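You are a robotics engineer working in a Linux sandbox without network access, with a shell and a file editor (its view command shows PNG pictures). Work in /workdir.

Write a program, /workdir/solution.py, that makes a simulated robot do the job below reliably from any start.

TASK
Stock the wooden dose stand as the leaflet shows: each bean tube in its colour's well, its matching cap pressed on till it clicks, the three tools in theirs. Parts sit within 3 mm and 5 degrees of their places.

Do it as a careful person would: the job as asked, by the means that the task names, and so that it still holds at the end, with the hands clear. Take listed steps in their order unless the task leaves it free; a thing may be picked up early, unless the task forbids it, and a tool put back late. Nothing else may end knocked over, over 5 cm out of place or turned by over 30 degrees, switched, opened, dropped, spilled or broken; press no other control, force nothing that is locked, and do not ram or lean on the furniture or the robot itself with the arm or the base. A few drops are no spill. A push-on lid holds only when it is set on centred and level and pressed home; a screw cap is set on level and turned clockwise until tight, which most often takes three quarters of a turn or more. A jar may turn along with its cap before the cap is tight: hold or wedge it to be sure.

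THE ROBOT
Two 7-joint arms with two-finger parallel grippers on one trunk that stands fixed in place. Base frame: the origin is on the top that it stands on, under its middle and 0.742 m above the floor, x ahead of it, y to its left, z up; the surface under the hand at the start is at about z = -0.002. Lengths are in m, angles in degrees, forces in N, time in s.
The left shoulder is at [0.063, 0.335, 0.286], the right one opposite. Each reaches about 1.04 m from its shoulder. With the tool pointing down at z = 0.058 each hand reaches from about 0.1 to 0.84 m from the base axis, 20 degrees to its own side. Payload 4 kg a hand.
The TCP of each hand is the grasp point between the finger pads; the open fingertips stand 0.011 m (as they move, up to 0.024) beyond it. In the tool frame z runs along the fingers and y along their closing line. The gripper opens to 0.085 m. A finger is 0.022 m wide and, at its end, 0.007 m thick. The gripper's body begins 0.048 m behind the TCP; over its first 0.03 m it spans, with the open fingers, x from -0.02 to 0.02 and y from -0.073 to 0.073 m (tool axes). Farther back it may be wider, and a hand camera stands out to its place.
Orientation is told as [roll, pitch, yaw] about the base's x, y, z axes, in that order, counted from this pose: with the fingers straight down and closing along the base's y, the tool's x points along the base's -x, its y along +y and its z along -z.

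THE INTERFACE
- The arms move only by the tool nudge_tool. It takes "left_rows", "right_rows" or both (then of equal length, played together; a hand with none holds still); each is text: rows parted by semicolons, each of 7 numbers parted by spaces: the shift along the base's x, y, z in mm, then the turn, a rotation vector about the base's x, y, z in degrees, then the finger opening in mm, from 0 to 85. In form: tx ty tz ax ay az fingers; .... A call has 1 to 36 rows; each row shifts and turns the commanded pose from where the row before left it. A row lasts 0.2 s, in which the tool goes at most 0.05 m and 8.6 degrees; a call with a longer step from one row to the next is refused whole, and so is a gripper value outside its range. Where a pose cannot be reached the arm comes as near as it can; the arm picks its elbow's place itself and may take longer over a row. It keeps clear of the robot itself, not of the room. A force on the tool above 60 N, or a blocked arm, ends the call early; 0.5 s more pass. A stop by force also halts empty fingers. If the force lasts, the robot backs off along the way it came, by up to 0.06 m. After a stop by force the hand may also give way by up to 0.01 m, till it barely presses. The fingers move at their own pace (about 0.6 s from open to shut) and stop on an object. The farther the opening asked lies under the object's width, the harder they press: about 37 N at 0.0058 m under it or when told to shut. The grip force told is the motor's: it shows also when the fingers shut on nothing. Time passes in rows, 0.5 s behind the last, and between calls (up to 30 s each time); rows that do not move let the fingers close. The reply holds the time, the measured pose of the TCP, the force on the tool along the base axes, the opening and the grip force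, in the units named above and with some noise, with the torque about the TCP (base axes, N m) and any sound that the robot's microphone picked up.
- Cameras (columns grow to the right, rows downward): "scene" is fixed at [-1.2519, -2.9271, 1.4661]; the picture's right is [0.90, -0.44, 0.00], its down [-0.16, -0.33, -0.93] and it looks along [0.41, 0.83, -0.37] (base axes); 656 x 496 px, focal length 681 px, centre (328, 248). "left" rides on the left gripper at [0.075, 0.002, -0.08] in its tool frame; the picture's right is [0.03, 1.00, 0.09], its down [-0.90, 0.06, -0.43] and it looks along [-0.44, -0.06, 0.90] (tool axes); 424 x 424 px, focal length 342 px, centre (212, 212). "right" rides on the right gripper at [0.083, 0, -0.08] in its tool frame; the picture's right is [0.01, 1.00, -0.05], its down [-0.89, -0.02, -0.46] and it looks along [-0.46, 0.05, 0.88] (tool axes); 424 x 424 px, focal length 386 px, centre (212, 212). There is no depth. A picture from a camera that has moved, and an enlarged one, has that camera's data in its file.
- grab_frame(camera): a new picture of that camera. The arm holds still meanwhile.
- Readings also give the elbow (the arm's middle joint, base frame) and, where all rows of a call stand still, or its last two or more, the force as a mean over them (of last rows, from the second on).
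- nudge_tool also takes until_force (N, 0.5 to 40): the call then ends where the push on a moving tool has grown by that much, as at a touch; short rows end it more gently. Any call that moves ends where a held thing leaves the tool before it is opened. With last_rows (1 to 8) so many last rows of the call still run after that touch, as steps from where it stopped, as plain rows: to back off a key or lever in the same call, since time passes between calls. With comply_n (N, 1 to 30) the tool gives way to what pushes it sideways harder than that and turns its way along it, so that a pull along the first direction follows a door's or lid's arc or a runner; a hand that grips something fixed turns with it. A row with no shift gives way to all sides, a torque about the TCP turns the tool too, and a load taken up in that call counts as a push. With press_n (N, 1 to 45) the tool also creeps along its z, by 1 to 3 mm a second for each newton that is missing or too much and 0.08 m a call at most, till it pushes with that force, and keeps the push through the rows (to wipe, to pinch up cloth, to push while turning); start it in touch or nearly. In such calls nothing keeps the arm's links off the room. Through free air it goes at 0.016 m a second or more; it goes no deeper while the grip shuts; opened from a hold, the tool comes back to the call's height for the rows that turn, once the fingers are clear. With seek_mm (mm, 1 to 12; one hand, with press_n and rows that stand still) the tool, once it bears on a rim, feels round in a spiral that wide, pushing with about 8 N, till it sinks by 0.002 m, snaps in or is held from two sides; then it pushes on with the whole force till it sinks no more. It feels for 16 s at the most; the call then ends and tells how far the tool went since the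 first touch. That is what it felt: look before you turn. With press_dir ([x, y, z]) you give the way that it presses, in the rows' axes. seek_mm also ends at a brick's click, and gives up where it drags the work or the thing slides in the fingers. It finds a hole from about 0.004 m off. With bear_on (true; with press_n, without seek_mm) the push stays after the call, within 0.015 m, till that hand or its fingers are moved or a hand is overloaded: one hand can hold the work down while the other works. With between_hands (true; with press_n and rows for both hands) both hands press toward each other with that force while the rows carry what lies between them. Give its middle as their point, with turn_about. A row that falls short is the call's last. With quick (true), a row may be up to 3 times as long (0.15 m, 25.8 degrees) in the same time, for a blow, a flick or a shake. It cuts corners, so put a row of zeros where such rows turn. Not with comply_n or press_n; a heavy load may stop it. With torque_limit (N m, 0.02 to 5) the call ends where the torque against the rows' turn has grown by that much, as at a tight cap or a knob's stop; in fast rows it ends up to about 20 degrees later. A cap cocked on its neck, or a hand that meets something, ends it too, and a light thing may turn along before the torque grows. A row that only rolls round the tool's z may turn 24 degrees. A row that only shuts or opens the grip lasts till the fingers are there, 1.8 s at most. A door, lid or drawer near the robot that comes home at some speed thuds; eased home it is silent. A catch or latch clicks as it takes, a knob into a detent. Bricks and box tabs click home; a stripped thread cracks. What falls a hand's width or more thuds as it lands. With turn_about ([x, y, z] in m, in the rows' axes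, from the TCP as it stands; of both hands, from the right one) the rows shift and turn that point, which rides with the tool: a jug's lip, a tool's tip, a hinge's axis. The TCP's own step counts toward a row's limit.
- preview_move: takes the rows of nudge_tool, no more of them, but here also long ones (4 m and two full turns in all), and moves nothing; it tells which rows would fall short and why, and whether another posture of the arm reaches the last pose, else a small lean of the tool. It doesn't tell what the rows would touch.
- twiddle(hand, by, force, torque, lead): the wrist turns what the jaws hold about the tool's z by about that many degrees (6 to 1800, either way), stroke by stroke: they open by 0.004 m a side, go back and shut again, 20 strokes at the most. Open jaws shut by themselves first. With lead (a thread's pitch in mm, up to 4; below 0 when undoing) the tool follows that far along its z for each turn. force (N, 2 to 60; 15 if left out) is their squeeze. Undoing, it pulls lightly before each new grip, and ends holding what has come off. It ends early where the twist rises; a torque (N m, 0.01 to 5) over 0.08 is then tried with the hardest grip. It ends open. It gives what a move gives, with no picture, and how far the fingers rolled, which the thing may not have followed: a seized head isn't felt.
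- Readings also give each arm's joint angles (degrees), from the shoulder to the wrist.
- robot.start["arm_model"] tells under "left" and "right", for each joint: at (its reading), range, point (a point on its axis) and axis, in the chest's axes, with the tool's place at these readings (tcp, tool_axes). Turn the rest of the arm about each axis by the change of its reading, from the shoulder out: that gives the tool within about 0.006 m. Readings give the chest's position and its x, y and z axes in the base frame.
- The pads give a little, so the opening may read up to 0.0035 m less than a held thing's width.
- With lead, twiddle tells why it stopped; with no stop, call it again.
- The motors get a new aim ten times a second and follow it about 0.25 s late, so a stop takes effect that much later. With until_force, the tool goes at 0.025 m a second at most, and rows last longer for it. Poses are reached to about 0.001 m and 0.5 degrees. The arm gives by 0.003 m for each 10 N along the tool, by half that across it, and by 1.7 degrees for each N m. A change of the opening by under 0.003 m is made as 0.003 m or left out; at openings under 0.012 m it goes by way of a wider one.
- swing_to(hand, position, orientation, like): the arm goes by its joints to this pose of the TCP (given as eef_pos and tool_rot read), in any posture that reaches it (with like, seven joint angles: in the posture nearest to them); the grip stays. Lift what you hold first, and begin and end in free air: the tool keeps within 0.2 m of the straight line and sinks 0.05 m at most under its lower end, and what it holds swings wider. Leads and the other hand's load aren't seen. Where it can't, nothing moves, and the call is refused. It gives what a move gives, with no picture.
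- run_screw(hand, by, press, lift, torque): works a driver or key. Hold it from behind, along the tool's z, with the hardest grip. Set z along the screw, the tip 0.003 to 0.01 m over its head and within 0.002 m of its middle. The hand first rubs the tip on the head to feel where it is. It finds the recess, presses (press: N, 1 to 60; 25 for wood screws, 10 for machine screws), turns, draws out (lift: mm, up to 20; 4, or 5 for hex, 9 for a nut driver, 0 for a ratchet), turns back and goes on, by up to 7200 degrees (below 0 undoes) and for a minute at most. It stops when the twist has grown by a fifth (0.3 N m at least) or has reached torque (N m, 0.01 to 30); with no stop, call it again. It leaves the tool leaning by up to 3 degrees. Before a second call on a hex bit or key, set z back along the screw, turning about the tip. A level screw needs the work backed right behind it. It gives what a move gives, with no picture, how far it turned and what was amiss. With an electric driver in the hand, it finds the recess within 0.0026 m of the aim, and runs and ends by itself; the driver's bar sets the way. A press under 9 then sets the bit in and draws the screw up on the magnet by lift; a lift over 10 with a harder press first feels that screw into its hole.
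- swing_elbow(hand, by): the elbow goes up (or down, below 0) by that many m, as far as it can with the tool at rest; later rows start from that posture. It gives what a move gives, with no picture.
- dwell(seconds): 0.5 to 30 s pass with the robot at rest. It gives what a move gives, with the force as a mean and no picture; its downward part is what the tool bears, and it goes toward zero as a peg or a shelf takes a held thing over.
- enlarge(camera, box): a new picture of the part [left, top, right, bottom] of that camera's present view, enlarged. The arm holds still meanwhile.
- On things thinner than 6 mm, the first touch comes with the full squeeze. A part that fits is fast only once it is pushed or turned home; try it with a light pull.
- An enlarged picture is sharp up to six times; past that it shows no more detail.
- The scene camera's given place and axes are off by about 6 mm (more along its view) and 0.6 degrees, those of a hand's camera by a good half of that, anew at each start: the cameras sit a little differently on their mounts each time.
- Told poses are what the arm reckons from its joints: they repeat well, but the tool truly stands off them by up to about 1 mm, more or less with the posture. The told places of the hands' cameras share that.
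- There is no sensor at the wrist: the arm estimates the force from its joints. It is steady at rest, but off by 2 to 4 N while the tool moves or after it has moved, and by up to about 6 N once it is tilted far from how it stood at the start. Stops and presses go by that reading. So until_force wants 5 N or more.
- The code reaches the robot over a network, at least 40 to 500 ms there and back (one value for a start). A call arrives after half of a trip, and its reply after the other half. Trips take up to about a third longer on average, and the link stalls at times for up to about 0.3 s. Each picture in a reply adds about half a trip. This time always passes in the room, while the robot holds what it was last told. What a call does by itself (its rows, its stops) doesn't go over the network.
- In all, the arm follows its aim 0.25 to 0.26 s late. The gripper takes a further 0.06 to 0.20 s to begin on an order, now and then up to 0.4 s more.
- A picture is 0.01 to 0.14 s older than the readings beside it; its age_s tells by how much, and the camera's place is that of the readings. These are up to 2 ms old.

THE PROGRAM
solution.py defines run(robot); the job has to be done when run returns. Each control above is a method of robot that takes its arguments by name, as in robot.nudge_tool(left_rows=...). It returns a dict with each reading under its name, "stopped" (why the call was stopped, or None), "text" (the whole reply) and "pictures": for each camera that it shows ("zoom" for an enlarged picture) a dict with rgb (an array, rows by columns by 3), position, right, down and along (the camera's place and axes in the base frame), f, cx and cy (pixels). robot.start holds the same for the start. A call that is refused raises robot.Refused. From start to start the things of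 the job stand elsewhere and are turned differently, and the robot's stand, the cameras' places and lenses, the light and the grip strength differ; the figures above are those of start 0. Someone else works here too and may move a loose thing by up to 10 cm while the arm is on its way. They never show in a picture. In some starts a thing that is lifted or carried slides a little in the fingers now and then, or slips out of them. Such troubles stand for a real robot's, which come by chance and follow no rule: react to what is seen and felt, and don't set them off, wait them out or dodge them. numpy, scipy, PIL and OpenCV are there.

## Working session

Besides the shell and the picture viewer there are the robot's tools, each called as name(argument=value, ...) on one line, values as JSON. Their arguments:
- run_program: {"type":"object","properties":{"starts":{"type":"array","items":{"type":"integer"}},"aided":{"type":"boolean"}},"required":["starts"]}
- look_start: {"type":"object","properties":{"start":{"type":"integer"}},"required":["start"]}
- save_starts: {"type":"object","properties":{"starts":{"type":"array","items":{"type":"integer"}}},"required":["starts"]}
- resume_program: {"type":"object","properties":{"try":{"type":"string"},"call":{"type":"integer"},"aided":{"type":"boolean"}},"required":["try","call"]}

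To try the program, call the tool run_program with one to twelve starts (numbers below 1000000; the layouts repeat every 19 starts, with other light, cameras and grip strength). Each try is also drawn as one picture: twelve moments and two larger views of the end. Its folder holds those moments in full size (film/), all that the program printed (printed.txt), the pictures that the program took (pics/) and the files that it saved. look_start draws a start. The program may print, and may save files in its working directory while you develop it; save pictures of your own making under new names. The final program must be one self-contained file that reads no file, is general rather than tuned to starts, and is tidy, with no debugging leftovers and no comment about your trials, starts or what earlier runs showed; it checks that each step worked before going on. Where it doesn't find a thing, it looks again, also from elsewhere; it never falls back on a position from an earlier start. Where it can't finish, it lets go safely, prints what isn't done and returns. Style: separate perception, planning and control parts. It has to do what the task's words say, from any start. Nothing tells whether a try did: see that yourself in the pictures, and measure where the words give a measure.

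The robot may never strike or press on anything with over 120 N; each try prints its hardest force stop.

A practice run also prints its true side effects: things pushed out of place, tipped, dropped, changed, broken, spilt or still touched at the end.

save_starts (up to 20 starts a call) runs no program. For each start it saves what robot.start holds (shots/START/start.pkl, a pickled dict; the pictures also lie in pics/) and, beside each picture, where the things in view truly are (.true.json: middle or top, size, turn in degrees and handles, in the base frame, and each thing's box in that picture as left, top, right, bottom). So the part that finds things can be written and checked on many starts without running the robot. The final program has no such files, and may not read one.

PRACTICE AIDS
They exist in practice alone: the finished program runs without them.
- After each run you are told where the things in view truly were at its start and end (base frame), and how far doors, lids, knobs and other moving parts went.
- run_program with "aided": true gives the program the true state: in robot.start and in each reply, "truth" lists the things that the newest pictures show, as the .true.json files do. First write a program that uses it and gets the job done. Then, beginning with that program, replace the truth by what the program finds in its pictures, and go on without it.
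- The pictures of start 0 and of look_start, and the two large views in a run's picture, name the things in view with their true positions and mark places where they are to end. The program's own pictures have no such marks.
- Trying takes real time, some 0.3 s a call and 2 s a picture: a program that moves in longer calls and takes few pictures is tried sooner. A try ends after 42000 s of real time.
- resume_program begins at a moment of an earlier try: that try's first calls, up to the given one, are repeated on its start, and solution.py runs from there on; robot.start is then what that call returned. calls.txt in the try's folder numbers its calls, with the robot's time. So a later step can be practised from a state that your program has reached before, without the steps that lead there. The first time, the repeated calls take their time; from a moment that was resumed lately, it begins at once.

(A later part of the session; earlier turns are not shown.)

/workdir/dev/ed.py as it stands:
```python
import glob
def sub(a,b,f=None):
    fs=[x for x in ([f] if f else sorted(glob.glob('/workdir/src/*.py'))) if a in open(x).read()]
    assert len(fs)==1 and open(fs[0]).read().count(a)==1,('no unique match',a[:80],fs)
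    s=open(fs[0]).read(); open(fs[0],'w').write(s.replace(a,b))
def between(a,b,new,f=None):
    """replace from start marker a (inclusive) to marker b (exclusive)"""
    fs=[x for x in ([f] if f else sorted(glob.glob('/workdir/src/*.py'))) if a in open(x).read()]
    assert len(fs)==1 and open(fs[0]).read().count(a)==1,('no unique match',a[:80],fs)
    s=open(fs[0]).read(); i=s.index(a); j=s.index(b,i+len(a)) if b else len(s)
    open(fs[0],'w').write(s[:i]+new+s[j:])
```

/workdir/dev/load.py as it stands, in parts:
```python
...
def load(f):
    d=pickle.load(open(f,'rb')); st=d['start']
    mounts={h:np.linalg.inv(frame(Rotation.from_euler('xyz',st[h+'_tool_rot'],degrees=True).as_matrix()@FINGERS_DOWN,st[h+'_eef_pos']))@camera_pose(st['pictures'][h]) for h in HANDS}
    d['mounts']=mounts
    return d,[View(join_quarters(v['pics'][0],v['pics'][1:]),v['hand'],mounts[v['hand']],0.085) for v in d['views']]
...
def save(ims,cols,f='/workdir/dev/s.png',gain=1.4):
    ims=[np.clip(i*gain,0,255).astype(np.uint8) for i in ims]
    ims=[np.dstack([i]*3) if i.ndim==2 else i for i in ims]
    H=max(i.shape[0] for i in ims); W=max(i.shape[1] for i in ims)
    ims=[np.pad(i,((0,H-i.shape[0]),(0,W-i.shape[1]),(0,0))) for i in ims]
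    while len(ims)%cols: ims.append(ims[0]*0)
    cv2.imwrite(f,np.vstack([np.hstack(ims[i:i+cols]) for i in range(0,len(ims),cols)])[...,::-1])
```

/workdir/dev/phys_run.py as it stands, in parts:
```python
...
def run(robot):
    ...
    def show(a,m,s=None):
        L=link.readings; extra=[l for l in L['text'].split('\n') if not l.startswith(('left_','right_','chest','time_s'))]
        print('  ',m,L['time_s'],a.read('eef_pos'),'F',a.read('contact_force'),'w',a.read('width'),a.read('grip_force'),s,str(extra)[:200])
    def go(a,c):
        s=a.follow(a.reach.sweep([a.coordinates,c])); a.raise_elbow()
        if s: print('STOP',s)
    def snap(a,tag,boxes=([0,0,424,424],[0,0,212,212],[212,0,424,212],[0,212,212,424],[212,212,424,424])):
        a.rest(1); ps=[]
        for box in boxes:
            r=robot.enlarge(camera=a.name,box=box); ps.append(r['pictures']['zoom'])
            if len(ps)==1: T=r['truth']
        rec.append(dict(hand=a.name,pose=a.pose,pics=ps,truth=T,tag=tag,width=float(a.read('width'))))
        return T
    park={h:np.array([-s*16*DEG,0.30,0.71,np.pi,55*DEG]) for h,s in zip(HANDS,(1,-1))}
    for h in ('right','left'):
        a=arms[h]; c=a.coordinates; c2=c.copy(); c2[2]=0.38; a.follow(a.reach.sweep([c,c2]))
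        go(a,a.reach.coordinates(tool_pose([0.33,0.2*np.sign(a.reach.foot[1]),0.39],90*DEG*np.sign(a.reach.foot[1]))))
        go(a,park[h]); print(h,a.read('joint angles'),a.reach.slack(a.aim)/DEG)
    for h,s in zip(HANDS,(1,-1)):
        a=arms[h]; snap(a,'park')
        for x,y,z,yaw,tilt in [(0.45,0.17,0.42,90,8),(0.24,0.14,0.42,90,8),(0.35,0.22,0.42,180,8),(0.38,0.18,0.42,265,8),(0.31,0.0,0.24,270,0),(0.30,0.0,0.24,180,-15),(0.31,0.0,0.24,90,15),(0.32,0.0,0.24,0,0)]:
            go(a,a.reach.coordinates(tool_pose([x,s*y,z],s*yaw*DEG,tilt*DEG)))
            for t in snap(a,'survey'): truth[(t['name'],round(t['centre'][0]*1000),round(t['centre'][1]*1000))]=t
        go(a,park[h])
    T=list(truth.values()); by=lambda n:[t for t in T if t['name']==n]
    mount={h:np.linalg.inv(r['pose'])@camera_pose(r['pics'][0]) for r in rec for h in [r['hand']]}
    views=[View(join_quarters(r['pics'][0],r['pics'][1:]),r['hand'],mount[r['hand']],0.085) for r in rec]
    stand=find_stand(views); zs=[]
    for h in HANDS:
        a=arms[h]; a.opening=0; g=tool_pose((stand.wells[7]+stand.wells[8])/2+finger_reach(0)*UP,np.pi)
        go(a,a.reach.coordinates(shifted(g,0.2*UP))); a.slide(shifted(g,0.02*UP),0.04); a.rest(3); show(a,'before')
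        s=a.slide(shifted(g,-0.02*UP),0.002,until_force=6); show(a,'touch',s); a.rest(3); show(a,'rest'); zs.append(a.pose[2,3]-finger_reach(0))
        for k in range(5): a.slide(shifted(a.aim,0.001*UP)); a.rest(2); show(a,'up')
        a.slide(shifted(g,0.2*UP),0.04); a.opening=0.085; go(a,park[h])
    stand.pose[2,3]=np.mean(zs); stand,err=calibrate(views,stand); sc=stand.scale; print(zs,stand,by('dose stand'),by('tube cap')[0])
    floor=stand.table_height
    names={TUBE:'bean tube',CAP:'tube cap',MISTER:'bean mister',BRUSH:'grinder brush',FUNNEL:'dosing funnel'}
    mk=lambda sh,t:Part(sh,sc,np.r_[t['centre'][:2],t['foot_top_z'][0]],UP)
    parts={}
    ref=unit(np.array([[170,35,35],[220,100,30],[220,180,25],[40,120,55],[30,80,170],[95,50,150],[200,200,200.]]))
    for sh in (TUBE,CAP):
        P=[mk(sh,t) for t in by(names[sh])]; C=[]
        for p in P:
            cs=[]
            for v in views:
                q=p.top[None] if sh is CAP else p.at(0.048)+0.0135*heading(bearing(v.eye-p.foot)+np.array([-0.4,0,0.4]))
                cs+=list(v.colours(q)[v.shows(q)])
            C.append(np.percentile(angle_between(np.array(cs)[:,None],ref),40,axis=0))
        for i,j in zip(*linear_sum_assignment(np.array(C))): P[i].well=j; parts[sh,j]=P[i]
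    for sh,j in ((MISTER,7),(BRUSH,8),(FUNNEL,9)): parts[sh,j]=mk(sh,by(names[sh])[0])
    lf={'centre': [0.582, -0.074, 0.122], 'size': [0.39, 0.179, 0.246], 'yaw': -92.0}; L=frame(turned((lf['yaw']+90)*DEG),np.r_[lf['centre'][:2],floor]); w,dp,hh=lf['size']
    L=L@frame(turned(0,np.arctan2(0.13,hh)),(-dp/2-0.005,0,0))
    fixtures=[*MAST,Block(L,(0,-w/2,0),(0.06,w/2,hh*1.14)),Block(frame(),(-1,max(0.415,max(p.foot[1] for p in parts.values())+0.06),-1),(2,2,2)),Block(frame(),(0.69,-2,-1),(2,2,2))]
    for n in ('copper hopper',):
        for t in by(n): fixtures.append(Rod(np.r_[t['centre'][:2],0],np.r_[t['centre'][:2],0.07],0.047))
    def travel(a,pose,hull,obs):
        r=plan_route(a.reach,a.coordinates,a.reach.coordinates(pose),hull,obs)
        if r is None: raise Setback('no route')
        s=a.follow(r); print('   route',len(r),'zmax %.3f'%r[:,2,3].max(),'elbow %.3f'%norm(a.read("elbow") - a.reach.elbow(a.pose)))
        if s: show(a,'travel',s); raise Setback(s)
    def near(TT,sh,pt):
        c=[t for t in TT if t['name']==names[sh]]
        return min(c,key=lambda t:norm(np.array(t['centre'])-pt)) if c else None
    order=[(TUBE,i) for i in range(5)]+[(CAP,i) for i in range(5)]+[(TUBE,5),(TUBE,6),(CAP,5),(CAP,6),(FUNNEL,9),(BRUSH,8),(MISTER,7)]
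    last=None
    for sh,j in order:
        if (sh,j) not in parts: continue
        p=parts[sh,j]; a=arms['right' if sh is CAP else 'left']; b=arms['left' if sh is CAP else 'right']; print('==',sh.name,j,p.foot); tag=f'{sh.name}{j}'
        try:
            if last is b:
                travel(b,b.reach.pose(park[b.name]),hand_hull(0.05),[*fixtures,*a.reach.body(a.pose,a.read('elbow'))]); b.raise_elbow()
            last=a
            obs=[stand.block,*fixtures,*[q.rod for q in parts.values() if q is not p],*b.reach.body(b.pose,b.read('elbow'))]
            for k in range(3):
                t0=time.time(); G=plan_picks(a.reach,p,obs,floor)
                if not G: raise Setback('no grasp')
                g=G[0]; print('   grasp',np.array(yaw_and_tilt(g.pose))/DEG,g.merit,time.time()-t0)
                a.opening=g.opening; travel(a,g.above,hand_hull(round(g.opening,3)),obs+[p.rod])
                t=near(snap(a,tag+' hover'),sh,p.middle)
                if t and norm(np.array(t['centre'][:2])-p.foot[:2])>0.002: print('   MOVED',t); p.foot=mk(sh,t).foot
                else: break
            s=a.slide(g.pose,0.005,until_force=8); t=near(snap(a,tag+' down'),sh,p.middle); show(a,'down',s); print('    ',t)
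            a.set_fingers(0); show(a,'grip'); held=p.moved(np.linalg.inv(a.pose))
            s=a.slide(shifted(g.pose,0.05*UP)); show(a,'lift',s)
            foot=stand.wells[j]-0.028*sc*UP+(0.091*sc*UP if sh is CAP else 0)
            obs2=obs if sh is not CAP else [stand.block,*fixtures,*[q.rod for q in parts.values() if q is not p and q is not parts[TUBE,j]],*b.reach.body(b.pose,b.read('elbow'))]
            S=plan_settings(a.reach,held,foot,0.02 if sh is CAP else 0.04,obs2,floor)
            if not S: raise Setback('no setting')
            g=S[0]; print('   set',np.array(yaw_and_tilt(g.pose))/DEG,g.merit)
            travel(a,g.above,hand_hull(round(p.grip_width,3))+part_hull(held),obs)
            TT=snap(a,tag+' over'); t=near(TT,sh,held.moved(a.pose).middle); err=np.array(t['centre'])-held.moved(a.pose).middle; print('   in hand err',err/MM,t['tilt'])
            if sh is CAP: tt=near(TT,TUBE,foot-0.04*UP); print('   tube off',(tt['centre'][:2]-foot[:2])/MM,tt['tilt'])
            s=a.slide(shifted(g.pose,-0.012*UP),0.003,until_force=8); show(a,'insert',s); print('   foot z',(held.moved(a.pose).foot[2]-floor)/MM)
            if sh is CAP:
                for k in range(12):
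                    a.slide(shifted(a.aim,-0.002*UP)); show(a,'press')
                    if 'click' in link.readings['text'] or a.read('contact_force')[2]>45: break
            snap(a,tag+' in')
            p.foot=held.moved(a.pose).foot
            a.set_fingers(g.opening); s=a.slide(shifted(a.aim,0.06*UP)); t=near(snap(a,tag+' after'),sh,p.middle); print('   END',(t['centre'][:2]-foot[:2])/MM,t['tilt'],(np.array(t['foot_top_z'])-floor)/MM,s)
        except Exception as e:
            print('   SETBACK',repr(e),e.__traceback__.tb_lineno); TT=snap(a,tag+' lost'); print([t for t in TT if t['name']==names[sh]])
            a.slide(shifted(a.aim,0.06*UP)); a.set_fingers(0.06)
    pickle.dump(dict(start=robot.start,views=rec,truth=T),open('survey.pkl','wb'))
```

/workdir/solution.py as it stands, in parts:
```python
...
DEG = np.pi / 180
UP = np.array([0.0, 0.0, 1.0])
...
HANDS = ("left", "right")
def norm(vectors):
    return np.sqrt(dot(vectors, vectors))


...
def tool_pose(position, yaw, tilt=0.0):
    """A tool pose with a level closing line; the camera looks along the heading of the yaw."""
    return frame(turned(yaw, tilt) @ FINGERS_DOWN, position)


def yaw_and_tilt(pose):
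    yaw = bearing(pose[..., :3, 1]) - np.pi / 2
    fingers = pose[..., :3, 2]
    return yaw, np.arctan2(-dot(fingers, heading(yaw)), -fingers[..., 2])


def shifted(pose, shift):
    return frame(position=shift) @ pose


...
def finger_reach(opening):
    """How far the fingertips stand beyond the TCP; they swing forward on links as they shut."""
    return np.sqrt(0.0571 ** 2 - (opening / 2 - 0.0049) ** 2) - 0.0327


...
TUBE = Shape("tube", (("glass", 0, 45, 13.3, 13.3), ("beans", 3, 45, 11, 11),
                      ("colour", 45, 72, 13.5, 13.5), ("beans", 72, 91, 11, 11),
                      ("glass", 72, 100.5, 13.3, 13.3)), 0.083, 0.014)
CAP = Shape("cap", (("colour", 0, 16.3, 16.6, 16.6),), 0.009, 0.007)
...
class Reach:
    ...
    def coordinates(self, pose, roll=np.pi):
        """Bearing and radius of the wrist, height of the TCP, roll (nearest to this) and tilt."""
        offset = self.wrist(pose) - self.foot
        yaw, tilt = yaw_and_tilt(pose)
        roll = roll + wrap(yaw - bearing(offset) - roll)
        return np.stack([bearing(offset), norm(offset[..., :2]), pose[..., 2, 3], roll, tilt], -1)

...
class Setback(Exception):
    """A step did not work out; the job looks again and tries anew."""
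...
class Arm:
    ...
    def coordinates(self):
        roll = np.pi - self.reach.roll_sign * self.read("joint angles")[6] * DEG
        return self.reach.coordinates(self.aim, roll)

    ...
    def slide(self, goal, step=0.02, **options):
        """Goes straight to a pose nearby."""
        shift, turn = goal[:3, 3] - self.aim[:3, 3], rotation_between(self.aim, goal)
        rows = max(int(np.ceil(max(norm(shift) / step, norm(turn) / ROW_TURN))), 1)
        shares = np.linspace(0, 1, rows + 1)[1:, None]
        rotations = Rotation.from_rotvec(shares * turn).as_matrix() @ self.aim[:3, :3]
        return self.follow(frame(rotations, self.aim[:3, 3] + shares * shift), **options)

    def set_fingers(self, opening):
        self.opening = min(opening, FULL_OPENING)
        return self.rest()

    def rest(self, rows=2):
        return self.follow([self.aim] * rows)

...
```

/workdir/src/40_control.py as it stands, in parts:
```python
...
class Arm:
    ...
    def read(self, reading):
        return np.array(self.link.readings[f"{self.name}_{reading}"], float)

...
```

```bash
cd /workdir && cat > dev/lg.sh <<'E'
sed "s/\"[a-z]* joints allow[^\"]*\"//; s/stopped in row \([0-9]*\) ([a-z]* hand): the force on the tool changed by as much as was asked.*/FORCE\1/" $1
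E
sh dev/lg.sh runs/013_start0/log.txt | sed -n '/== tube 1/,/== tube 2/p;/== tube 4/,/grip/p' | cut -c1-330;  sh dev/lg.sh runs/013_start0/log.txt | sed -n '/== cap 2/,$p' | cut -c1-150 | grep -v "^  *\(lift\|down\|route\|grasp\|set\|tube off\)\|{'name" | head -80
```

```text
== tube 1 [ 0.433  0.103 -0.002]
   grasp [72. -0.] 1.2732310506293516 0.08306169509887695
   route 24 zmax 0.770 elbow 0.028
   down 176.0 [0.4332 0.103  0.0895] F [-0.8 -0.8  1.6] w 0.0444 0.0 None []
     {'name': 'bean tube', 'centre': [0.433, 0.103, 0.049], 'size': [0.027, 0.027, 0.101], 'yaw': -127.0, 'tilt': 0, 'foot_top_z': [-0.002, 0.099]}
   grip 177.7 [0.4332 0.103  0.0896] F [-0.9 -0.7  1.8] w 0.0269 36.3 None []
   lift 178.9 [0.4324 0.1033 0.1394] F [-0.4 -0.1 -1. ] w 0.0269 37.2 None []
   set [-192.     0.1] 1.2874498383803021
   route 20 zmax 0.218 elbow 0.028
   travel 180.2 [0.4314 0.1011 0.2165] F [0.1 0.7 1. ] w 0.0 29.6 stopped in row 4 (left hand): the held thing left the tool; the commanded pose is now the measured one [, 'stopped in row 4 (left hand): the held thing left the tool; the commanded pose is now the measured one']
   SETBACK Setback('stopped in row 4 (left hand): the held thing left the tool; the commanded pose is now the measured one') 941
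[{'name': 'bean tube', 'centre': [0.084, 0.156, 0.049], 'size': [0.027, 0.027, 0.101], 'yaw': -40.0, 'tilt': 0, 'foot_top_z': [-0.002, 0.099]}, {'name': 'bean tube', 'centre': [0.484, 0.045, 0.012], 'size': [0.027, 0.027, 0.101], 'yaw': 0.0, 'tilt': 90, 'foot_top_z': [-0.004, 0.027]}, {'name': 'bean tube', 'centre': [0.144, 0.10
== tube 2 [ 0.144  0.103 -0.002]
== tube 4 [ 0.407  0.047 -0.002]
   grasp [78. -0.] 1.2754444705347303 0.08940768241882324
   route 9 zmax 0.164 elbow 0.078
   MOVED {'name': 'bean tube', 'centre': [0.484, 0.045, 0.012], 'size': [0.027, 0.027, 0.101], 'yaw': 0.0, 'tilt': 90, 'foot_top_z': [-0.004, 0.027]}
   grasp [-6. -0.] 1.235869059782565 0.08350801467895508
   route 16 zmax 0.147 elbow 0.146
   down 249.2 [0.4843 0.0459 0.0888] F [ 0.  -0.1  1.3] w 0.0452 0.1 None []
     {'name': 'bean tube', 'centre': [0.484, 0.045, 0.012], 'size': [0.027, 0.027, 0.101], 'yaw': 0.0, 'tilt': 90, 'foot_top_z': [-0.004, 0.027]}
   grip 251.0 [0.4843 0.0459 0.0888] F [ 0.2 -0.2  1.3] w 0.0 29.9 None []
== cap 2 [ 0.178 -0.078 -0.002]
   grip 349.0 [ 0.1808 -0.0776  0.0252] F [-1.3 -0.7  2.1] w 0.0332 37.1 None []
   in hand err [-0.0862 -0.542   0.6617] 0
   insert 357.8 [ 0.3441 -0.0344  0.1288] F [-0.8 -0.2  2.6] w 0.0332 36.8 FORCE10
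   foot z 103.62537148924908
   press 358.6 [ 0.3439 -0.0345  0.1286] F [-1.  -1.6  5.6] w 0.0332 36.9 None []
   press 359.3 [ 0.3442 -0.0341  0.1285] F [-1.3 -1.8  9.7] w 0.0332 36.6 None []
   press 360.1 [ 0.3444 -0.0342  0.1283] F [-1.2 -1.7 13.4] w 0.0332 36.6 None []
   press 360.8 [ 0.3439 -0.0338  0.1274] F [-1.  -2.7 15.3] w 0.0332 37.1 None [, 'heard: snap']
   press 361.6 [ 0.3443 -0.0331  0.1272] F [-0.7 -3.5 19.7] w 0.0332 37.1 None []
   press 362.3 [ 0.3445 -0.0332  0.1269] F [-0.9 -3.9 23.4] w 0.0332 37.5 None []
   press 363.1 [ 0.3448 -0.0329  0.1266] F [-1.3 -4.1 25.2] w 0.0332 36.4 None []
   press 363.8 [ 0.3447 -0.0326  0.1241] F [-2.4 -2.4 26. ] w 0.0332 36.2 None []
   press 364.6 [ 0.3444 -0.0328  0.1221] F [-1.5 -2.8 25. ] w 0.0332 36.3 None []
   press 365.3 [ 0.3449 -0.0326  0.1192] F [-2.  -0.7 24.3] w 0.0332 36.5 None []
   press 366.1 [ 0.3445 -0.0325  0.1185] F [-1.  -1.1 26.3] w 0.0328 36.8 None []
   press 366.8 [ 0.3447 -0.0326  0.1162] F [ 0.  -1.6 26.3] w 0.0328 37.0 None []
   END [0.0544 0.3853] 0 [103.0364 119.0364] None
== cap 3 [ 0.287 -0.25  -0.002]
   grip 382.8 [ 0.2894 -0.2504  0.0247] F [0.4 0.7 0.5] w 0.0332 36.4 None []
   in hand err [ 0.2836 -0.3664  0.6465] 0
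   insert 392.1 [ 0.343  -0.0889  0.1283] F [0.7 0.1 2.7] w 0.0332 36.8 FORCE10
   foot z 103.64049491240021
   press 392.9 [ 0.3428 -0.0893  0.1282] F [1.3 0.6 6. ] w 0.0332 36.8 None []
   press 393.6 [ 0.3429 -0.0893  0.1281] F [ 1.   0.5 10.5] w 0.0332 36.7 None []
   press 394.4 [ 0.3432 -0.0891  0.128 ] F [ 0.8  0.2 14.6] w 0.0332 36.4 None []
   press 395.1 [ 0.3438 -0.0886  0.1281] F [-0.3 -0.5 18.6] w 0.0332 36.8 None []
   press 395.9 [ 0.3437 -0.0882  0.128 ] F [ 0.1 -0.6 24. ] w 0.0332 36.6 None []
   press 396.6 [ 0.344  -0.0877  0.1277] F [ 0.2 -1.3 25.6] w 0.0332 36.9 None []
   press 397.4 [ 0.3441 -0.0878  0.1251] F [ 0.4 -2.3 24.9] w 0.0332 36.7 None []
   press 398.1 [ 0.3439 -0.0877  0.1231] F [ 1.   0.3 24.4] w 0.0332 36.4 None []
   press 398.9 [ 0.3439 -0.0879  0.1209] F [ 0.6  0.9 23.1] w 0.0328 35.9 None []
   press 399.6 [ 0.3443 -0.0879  0.1191] F [-0.9 -0.7 24.1] w 0.0328 34.5 None []
   press 400.4 [ 0.3442 -0.0878  0.1182] F [-1.6 -2.6 27.3] w 0.0328 33.9 None [, 'heard: snap']
   press 401.1 [ 0.3442 -0.0877  0.1181] F [-1.9 -3.3 31.7] w 0.0328 34.5 None []
   END [ 0.1707 -0.1187] 0 [103.0364 119.0364] None
== cap 4 [ 0.348 -0.235 -0.002]
   grip 418.6 [ 0.3497 -0.2388  0.0251] F [-0.6 -0.5  0.8] w 0.0328 36.6 None []
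   in hand err [0.4352 0.3732 0.7433] 0
   insert 428.9 [ 0.3425 -0.143   0.1171] F [-0.8  0.   1.4] w 0.0328 37.0 None []
   foot z 92.04371416609355
   press 429.7 [ 0.3424 -0.1427  0.1151] F [-0.1  0.6  0. ] w 0.0328 37.0 None []
   press 430.4 [ 0.343  -0.1432  0.1135] F [-0.1 -0.8  1.4] w 0.0328 36.9 None []
   press 431.2 [ 0.3427 -0.1431  0.1111] F [0.  0.  1.9] w 0.0328 36.8 None []
   press 431.9 [ 0.3427 -0.143   0.109 ] F [0.3 1.5 0.9] w 0.0328 36.8 None []
   press 432.7 [ 0.3426 -0.1432  0.1079] F [ 0.6 -0.3 -0.3] w 0.0328 36.8 None []
   press 433.4 [ 0.3427 -0.1432  0.1053] F [-0.1 -0.6  1.1] w 0.0328 36.5 None []
   press 434.2 [ 0.3427 -0.1431  0.1037] F [ 0.9 -0.6  1. ] w 0.0328 36.5 None []
   press 434.9 [ 0.3425 -0.1432  0.1013] F [ 1.1 -0.8  0.4] w 0.0328 36.8 None []
   press 435.7 [ 0.3426 -0.1431  0.0991] F [ 0.1 -1.2  0. ] w 0.0328 37.0 None []
   press 436.4 [ 0.3426 -0.1431  0.097 ] F [0.  0.2 0.8] w 0.0328 36.5 None []
   press 437.2 [ 0.3424 -0.1434  0.0951] F [0.  0.2 0. ] w 0.0328 37.3 None []
   press 437.9 [ 0.3427 -0.1433  0.0937] F [ 1.3 -0.5 -0.9] w 0.0328 36.4 None []
   END [ 0.2869 -0.6227] 0 [42.0364 58.0364] None
== tube 5 [ 0.401  0.341 -0.002]
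   grip 460.1 [0.4006 0.3419 0.0907] F [0.2 1.4 2.2] w 0.0269 36.7 None []
   in hand err [ 0.9098 -0.1364  0.7542] 0
   insert 470.0 [0.2793 0.073  0.1031] F [0.  1.4 3.5] w 0.0269 36.8 FORCE17
   foot z 12.435891091359014
   END [-0.0826  1.2587] 0 [ 13.0364 113.0364] None
== tube 6 [ 0.15   0.225 -0.002]
   grip 484.2 [0.1529 0.2225 0.0905] F [-0.7 -1.2  1.5] w 0.0269 36.9 None []
   in hand err [ 0.0082 -0.2031  0.4536] 0
   insert 493.7 [0.2822 0.0142 0.1028] F [-1.6 -0.2  2.9] w 0.0269 37.4 FORCE17
   foot z 12.33644185628551
   END [1.0336 0.7547] 0 [ 13.0364 113.0364] None
== cap 5 [ 0.091 -0.079 -0.002]
   grip 514.9 [ 0.0937 -0.0804  0.0251] F [0.4 0.1 0.6] w 0.0332 37.0 None []
   in hand err [ 1.5332 -0.5337  0.3529] 0
   insert 523.6 [0.2813 0.0739 0.1376] F [ 0.3 -0.8  2.3] w 0.0332 37.0 FORCE7
   foot z 112.53665656215944
   press 524.3 [0.281  0.0736 0.1375] F [-0.8  0.   5.3] w 0.0332 36.7 None []
   press 525.1 [0.2815 0.0743 0.1374] F [-2.1 -0.9  9.6] w 0.0332 37.1 None []
   press 525.8 [0.2813 0.0747 0.1363] F [-1.6 -1.3 10.7] w 0.0332 36.5 None []
   press 526.6 [0.2811 0.0729 0.1295] F [0.9 0.1 2. ] w 0.0332 36.5 None []
   press 527.3 [0.2814 0.0732 0.1293] F [ 1.3 -0.3  5.1] w 0.0332 37.1 None []
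   press 528.1 [0.2816 0.0739 0.1293] F [ 0.1 -0.5  8.7] w 0.0332 36.8 None []
   press 528.8 [0.2813 0.0744 0.1291] F [ 0.1  0.  12.6] w 0.0332 37.1 None []
   press 529.6 [0.2816 0.0745 0.1287] F [-0.5  0.1 14.6] w 0.0332 36.4 None []
   press 530.3 [0.2817 0.0745 0.1272] F [-1.9 -0.6 15.4] w 0.0332 36.3 None []
```

View /workdir/runs/013_start0/film.png

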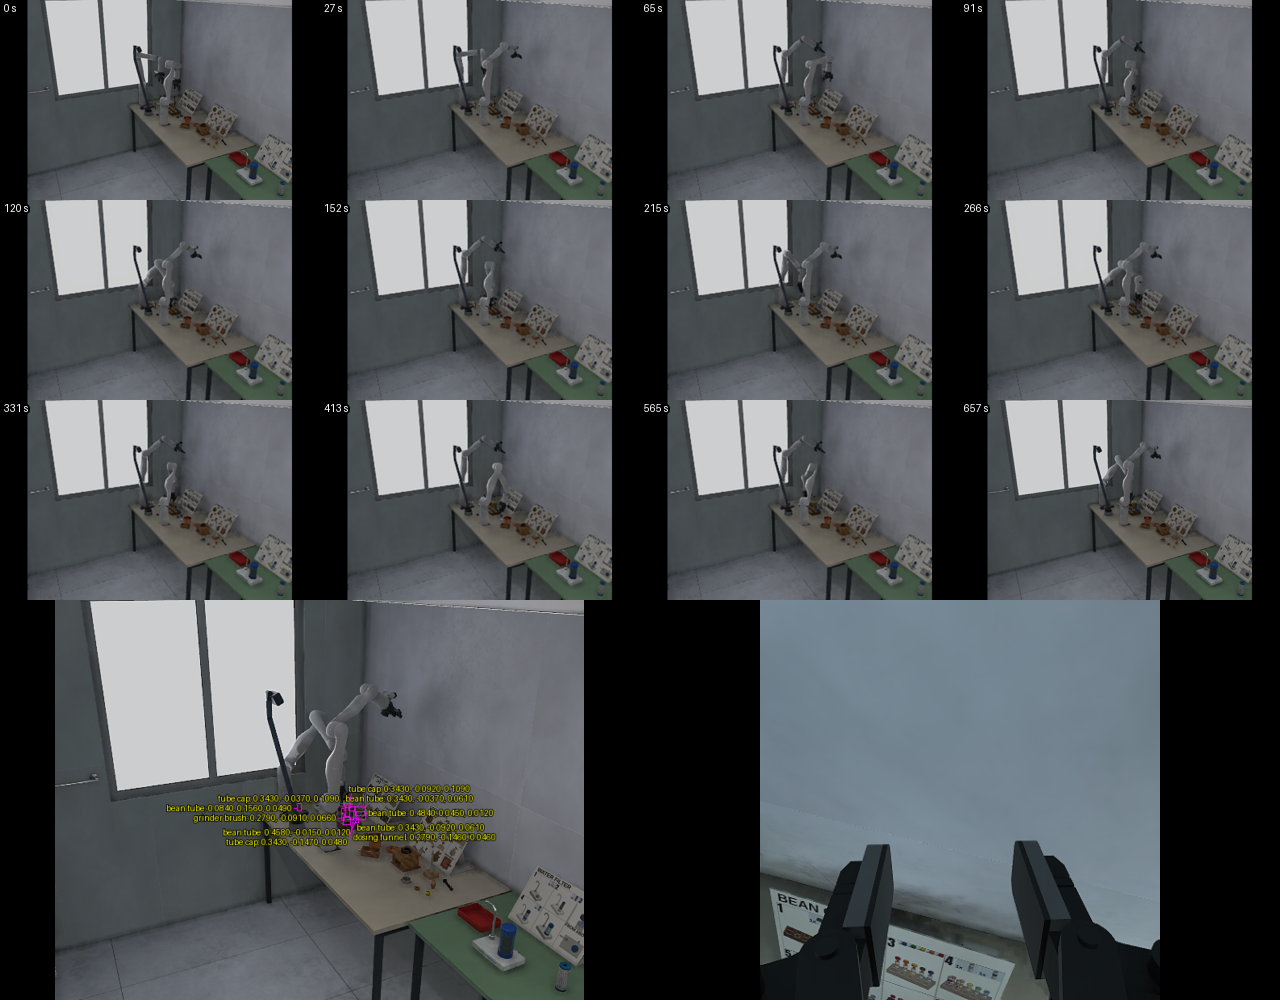

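```bash
cd /workdir && sh dev/lg.sh runs/013_start0/log.txt | sed -n '/== cap 5/,$p' | cut -c1-150 | grep  "==\|snap\|END\|foot z\|in hand\|grip\|insert" | grep -v name | tail -27; cat > /tmp/a.py <<'E'
exec(open('/workdir/dev/load.py').read())
d=pickle.load(open('runs/013_start0/survey.pkl','rb'))
tags=['park','tube1 lost','tube4 hover','tube4 down','tube2 hover','tube2 down','tube2 over','tube2 in','cap2 down','cap2 over','cap2 after','funnel9 down','funnel9 over','brush8 over','mister7 over']
V={}
for v in d['views']: V.setdefault(v['tag'],v)
save([V[t]['pics'][0]['rgb'] for t in tags],5)
E
rm -f dev/s.png; python3 /tmp/a.py
```

```text
   press 531.1 [0.2811 0.0751 0.1265] F [-1.2  0.4 17.7] w 0.0332 36.5 None [, 'heard: snap']
   END [-0.0826  0.2587] 0 [103.0364 119.0364] None
== cap 6 [ 0.288 -0.322 -0.002]
   grip 548.2 [ 0.2913 -0.3226  0.025 ] F [0.  0.2 0.5] w 0.0332 36.7 None []
   in hand err [ -0.1276  55.4333 -21.637 ] 0
   insert 557.5 [0.2804 0.0202 0.1286] F [0.9 1.5 3.6] w 0.0332 36.3 FORCE10
   foot z 103.62409565766689
   press 561.3 [0.2808 0.0212 0.1273] F [-1.6  0.  20.5] w 0.0332 36.4 None [, 'heard: snap']
   END [ 0.0336 54.7547] 0 [103.0364 119.0364] None
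== funnel 9 [ 0.586  0.17  -0.002]
   grip 589.8 [0.5863 0.1731 0.0552] F [ 0.5 -0.4  2. ] w 0.0464 36.7 None []
   in hand err [-0.6702  0.4605  0.6962] 0
   insert 600.9 [ 0.2829 -0.1471  0.0787] F [-0.6 -2.1  1.3] w 0.0464 36.7 FORCE14
   foot z 23.54194040039039
   END [-0.6177  0.2427] 0 [24.0364 72.0364] None
== brush 8 [0.469 0.169 0.004]
   grip 616.0 [0.469  0.1685 0.0908] F [ 0.  -0.4 -0.3] w 0.0156 35.8 None []
   in hand err [-0.5843  0.7178  1.006 ] 0
   insert 626.4 [ 0.2793 -0.0919  0.0989] F [ 0.  -2.2  0.8] w 0.0156 35.9 FORCE17
   foot z 14.1357762235313
   END [-0.7339  0.7467] 0 [ 15.0364 121.0364] None
== mister 7 [0.366 0.229 0.004]
   grip 641.1 [0.3667 0.2296 0.0753] F [-0.5  0.5  0.9] w 0.0168 37.3 None []
   in hand err [ 0.9589 -0.0289  0.6069] 1
   insert 652.4 [ 0.2803 -0.0378  0.084 ] F [ 0.6 -2.1  2. ] w 0.0168 37.0 FORCE16
   foot z 14.73288516007417
   END [0.1498 0.2507] 0 [15.0364 95.0364] None
```

View /workdir/dev/s.png

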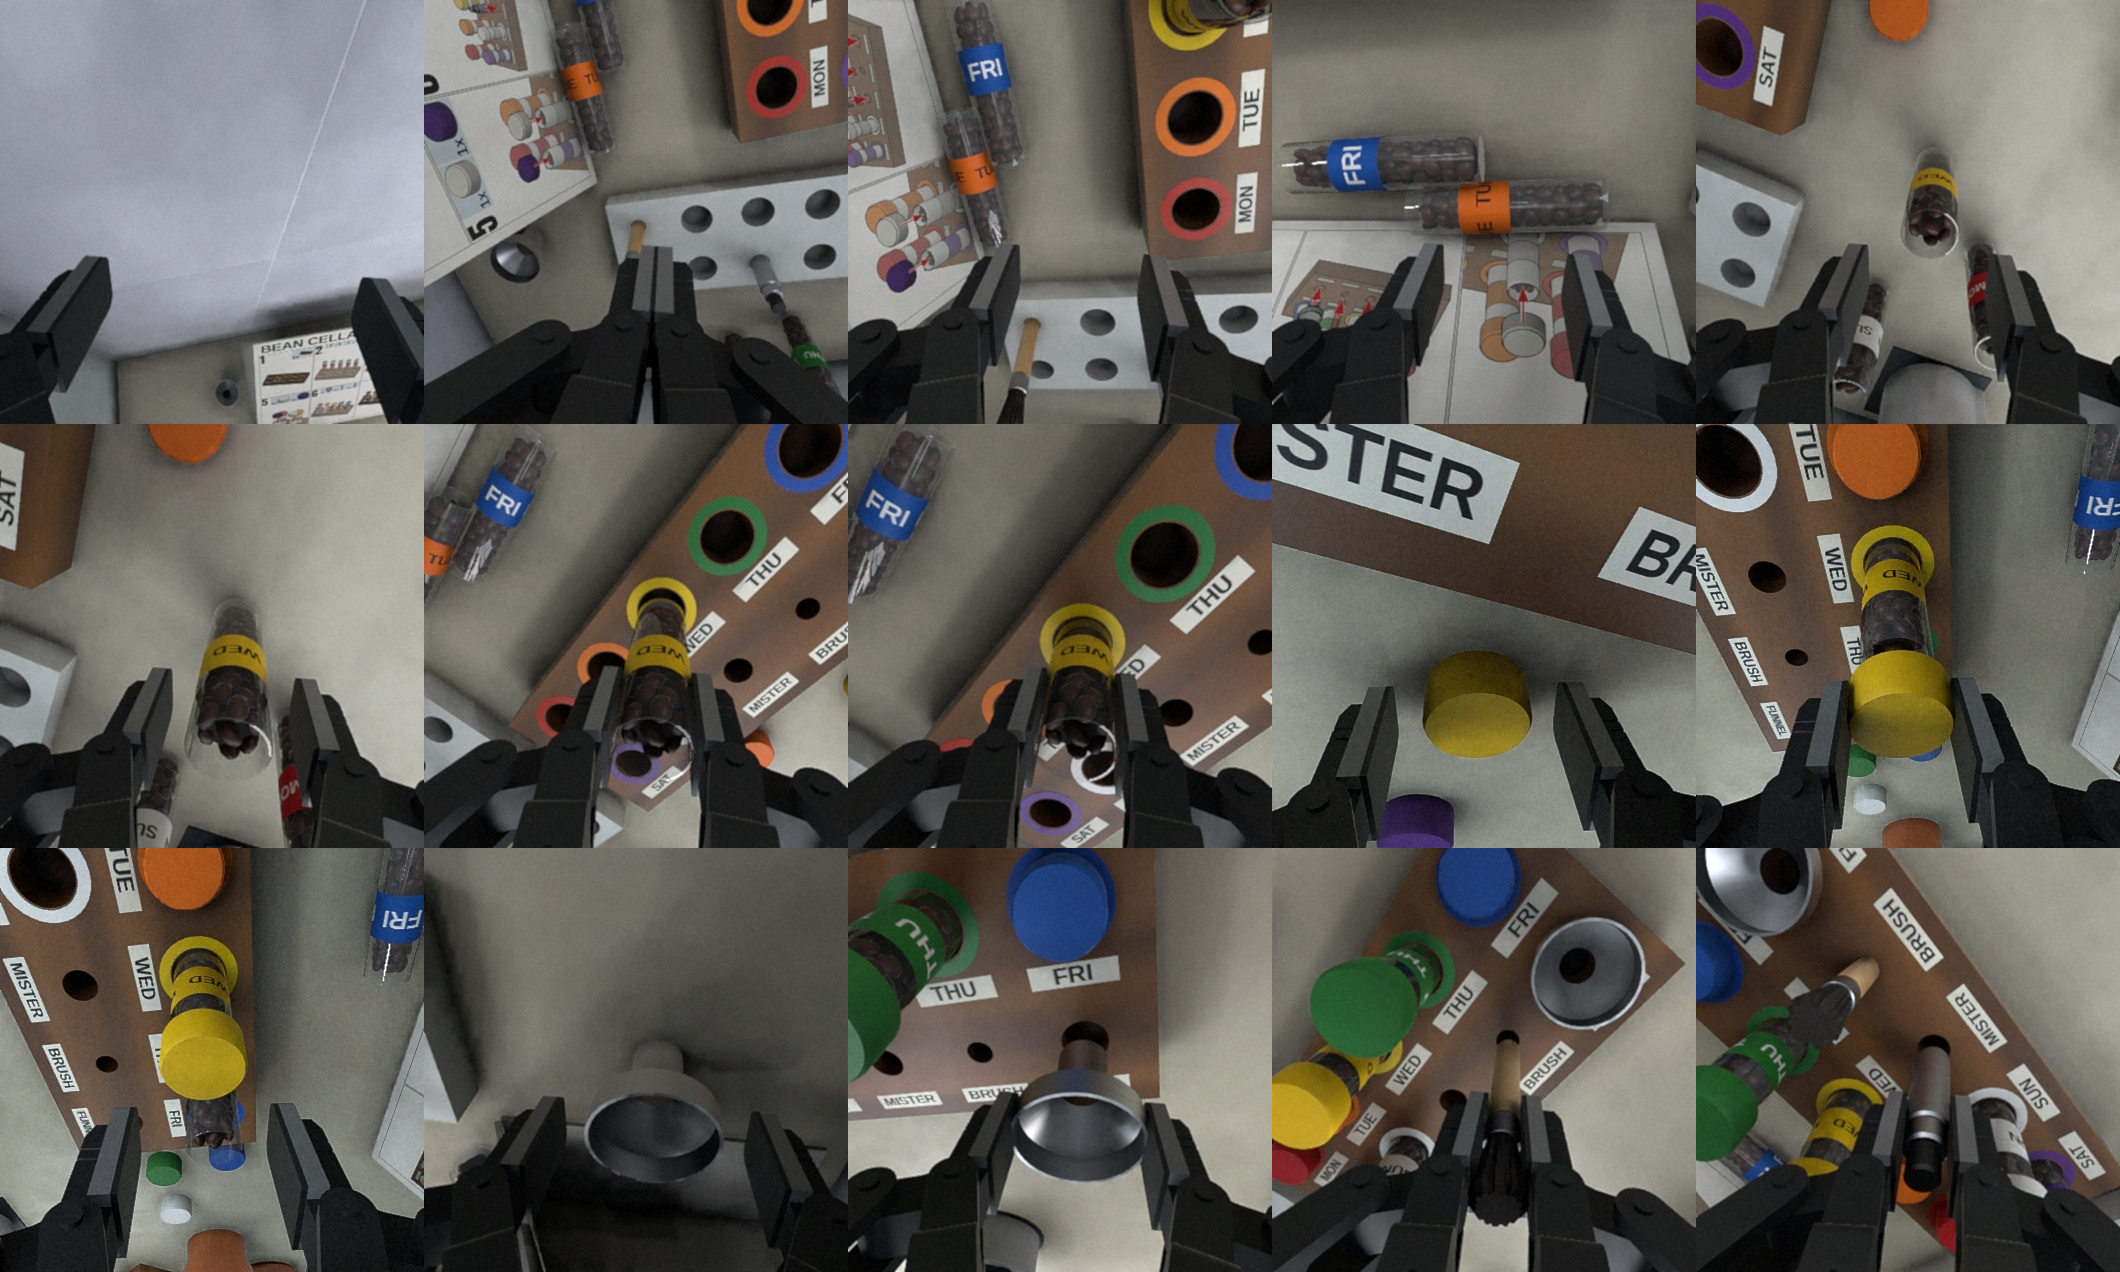

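```bash
cd /workdir
cat > /tmp/e.py <<'E'
exec(open('/workdir/dev/ed.py').read())
import json,pickle
LF={}
for s in range(19):
    T=json.load(open(f'/workdir/shots/{s}/pics/000_scene.true.json')); T=T if isinstance(T,list) else T.get('things',T)
    st=pickle.load(open(f'/workdir/shots/{s}/start.pkl','rb'))
    for t in T:
        if t['name']=='leaflet': LF[tuple(st['left_eef_pos'][:2])]={k:t[k] for k in ('centre','size','yaw')}
f='/workdir/dev/phys_run.py'
sub("lf={'centre': [0.582, -0.074, 0.122], 'size': [0.39, 0.179, 0.246], 'yaw': -92.0};",f"LF={LF}; lf=(by('leaflet') or [t for t in robot.start['truth'] if t['name']=='leaflet'] or [LF[min(LF,key=lambda k:norm(np.array(k)-robot.start['left_eef_pos'][:2]))]])[0];",f)
sub("(0.69,-2,-1)","(max(0.69,max(p.foot[0] for p in parts.values())+0.06),-2,-1)",f)
sub("max(0.415,","max(0.425,",f)
sub("a=arms[h]; snap(a,'park')","a=arms[h]; go(a,np.r_[park[h][:2],0.595,np.pi,17*DEG]); snap(a,'park')",f)
sub("        for k in range(5): a.slide(shifted(a.aim,0.001*UP)); a.rest(2); show(a,'up')\n","",f)
between("            if sh is CAP:\n                for k in range(12)","            snap(a,tag+' in')",'''            if sh is CAP: s=a.slide(shifted(a.aim,-0.012*UP),0.002,until_force=14); show(a,'push',s)
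''',f)
sub("            a.set_fingers(g.opening); s=a.slide(shifted(a.aim,0.06*UP));",'''            a.set_fingers(g.opening)
            if sh is CAP:
                a.slide(shifted(a.aim,0.03*UP)); a.set_fingers(0); q=tool_pose(foot+(0.0163*sc+finger_reach(0))*UP,yaw_and_tilt(a.aim)[0]); a.slide(shifted(q,0.01*UP))
                s=a.slide(shifted(q,-0.01*UP),0.002,until_force=8); show(a,'tip',s)
                for k in range(12):
                    a.slide(shifted(a.aim,-0.0025*UP))
                    if 'snap' in link.readings['text'] or a.read('contact_force')[2]>45: break
                show(a,'press')
            s=a.slide(shifted(a.aim,0.06*UP)); done.add((sh,j));''',f)
sub("    last=None\n","    last=None; done=set()\n",f)
sub("if (sh,j) not in parts: continue","if (sh,j) not in parts or sh is CAP and (TUBE,j) not in done: continue",f)
sub("                if t and norm(","                if t and t['tilt']>20: raise Setback('lying')\n                if t and norm(",f)
sub("s=a.slide(shifted(g.pose,0.05*UP)); show(a,'lift',s)","s=a.slide(shifted(g.pose,0.05*UP)); show(a,'lift',s)\n            if s: raise Setback(s)",f)
sub("print([t for t in TT if t['name']==names[sh]])\n            a.slide(shifted(a.aim,0.06*UP)); a.set_fingers(0.06)","print('   LOST',[(t['name'],t['centre'],t['tilt']) for t in TT if t['tilt']>5])\n            a.slide(shifted(a.aim,0.06*UP)); a.set_fingers(0.06); snap(a,tag+' lost2')",f)
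sub("    pickle.dump(dict(start",'''    try:
      for h,s in zip(HANDS,(1,-1)):
        a=arms[h]; a.opening=0.085
        if a.aim[2,3]<0.3: a.slide(shifted(a.aim,0.1*UP))
        for x,y,z,yaw,tilt in [(0.45,0.17,0.42,90,8),(0.24,0.14,0.42,90,8),(0.35,0.22,0.42,180,8),(0.38,0.18,0.42,265,8)]:
            go(a,a.reach.coordinates(tool_pose([x,s*y,z],s*yaw*DEG,tilt*DEG))); snap(a,'final')
        go(a,park[h])
    except Exception as e: print(e)
    pickle.dump(dict(stand=(stand.pose,stand.scale),start''',f)
sub("            if len(ps)==1: T=r['truth']\n","            if len(ps)==1: T=r['truth']\n",f)
E
python3 /tmp/e.py; cat src/*.py dev/phys_run.py > solution.py && python3 -c "import solution"; du -sh runs/013_start0; df -h /workdir | tail -1
```

```text
373M	runs/013_start0
/dev/vda        252G  2.8G   79G   4% /
```

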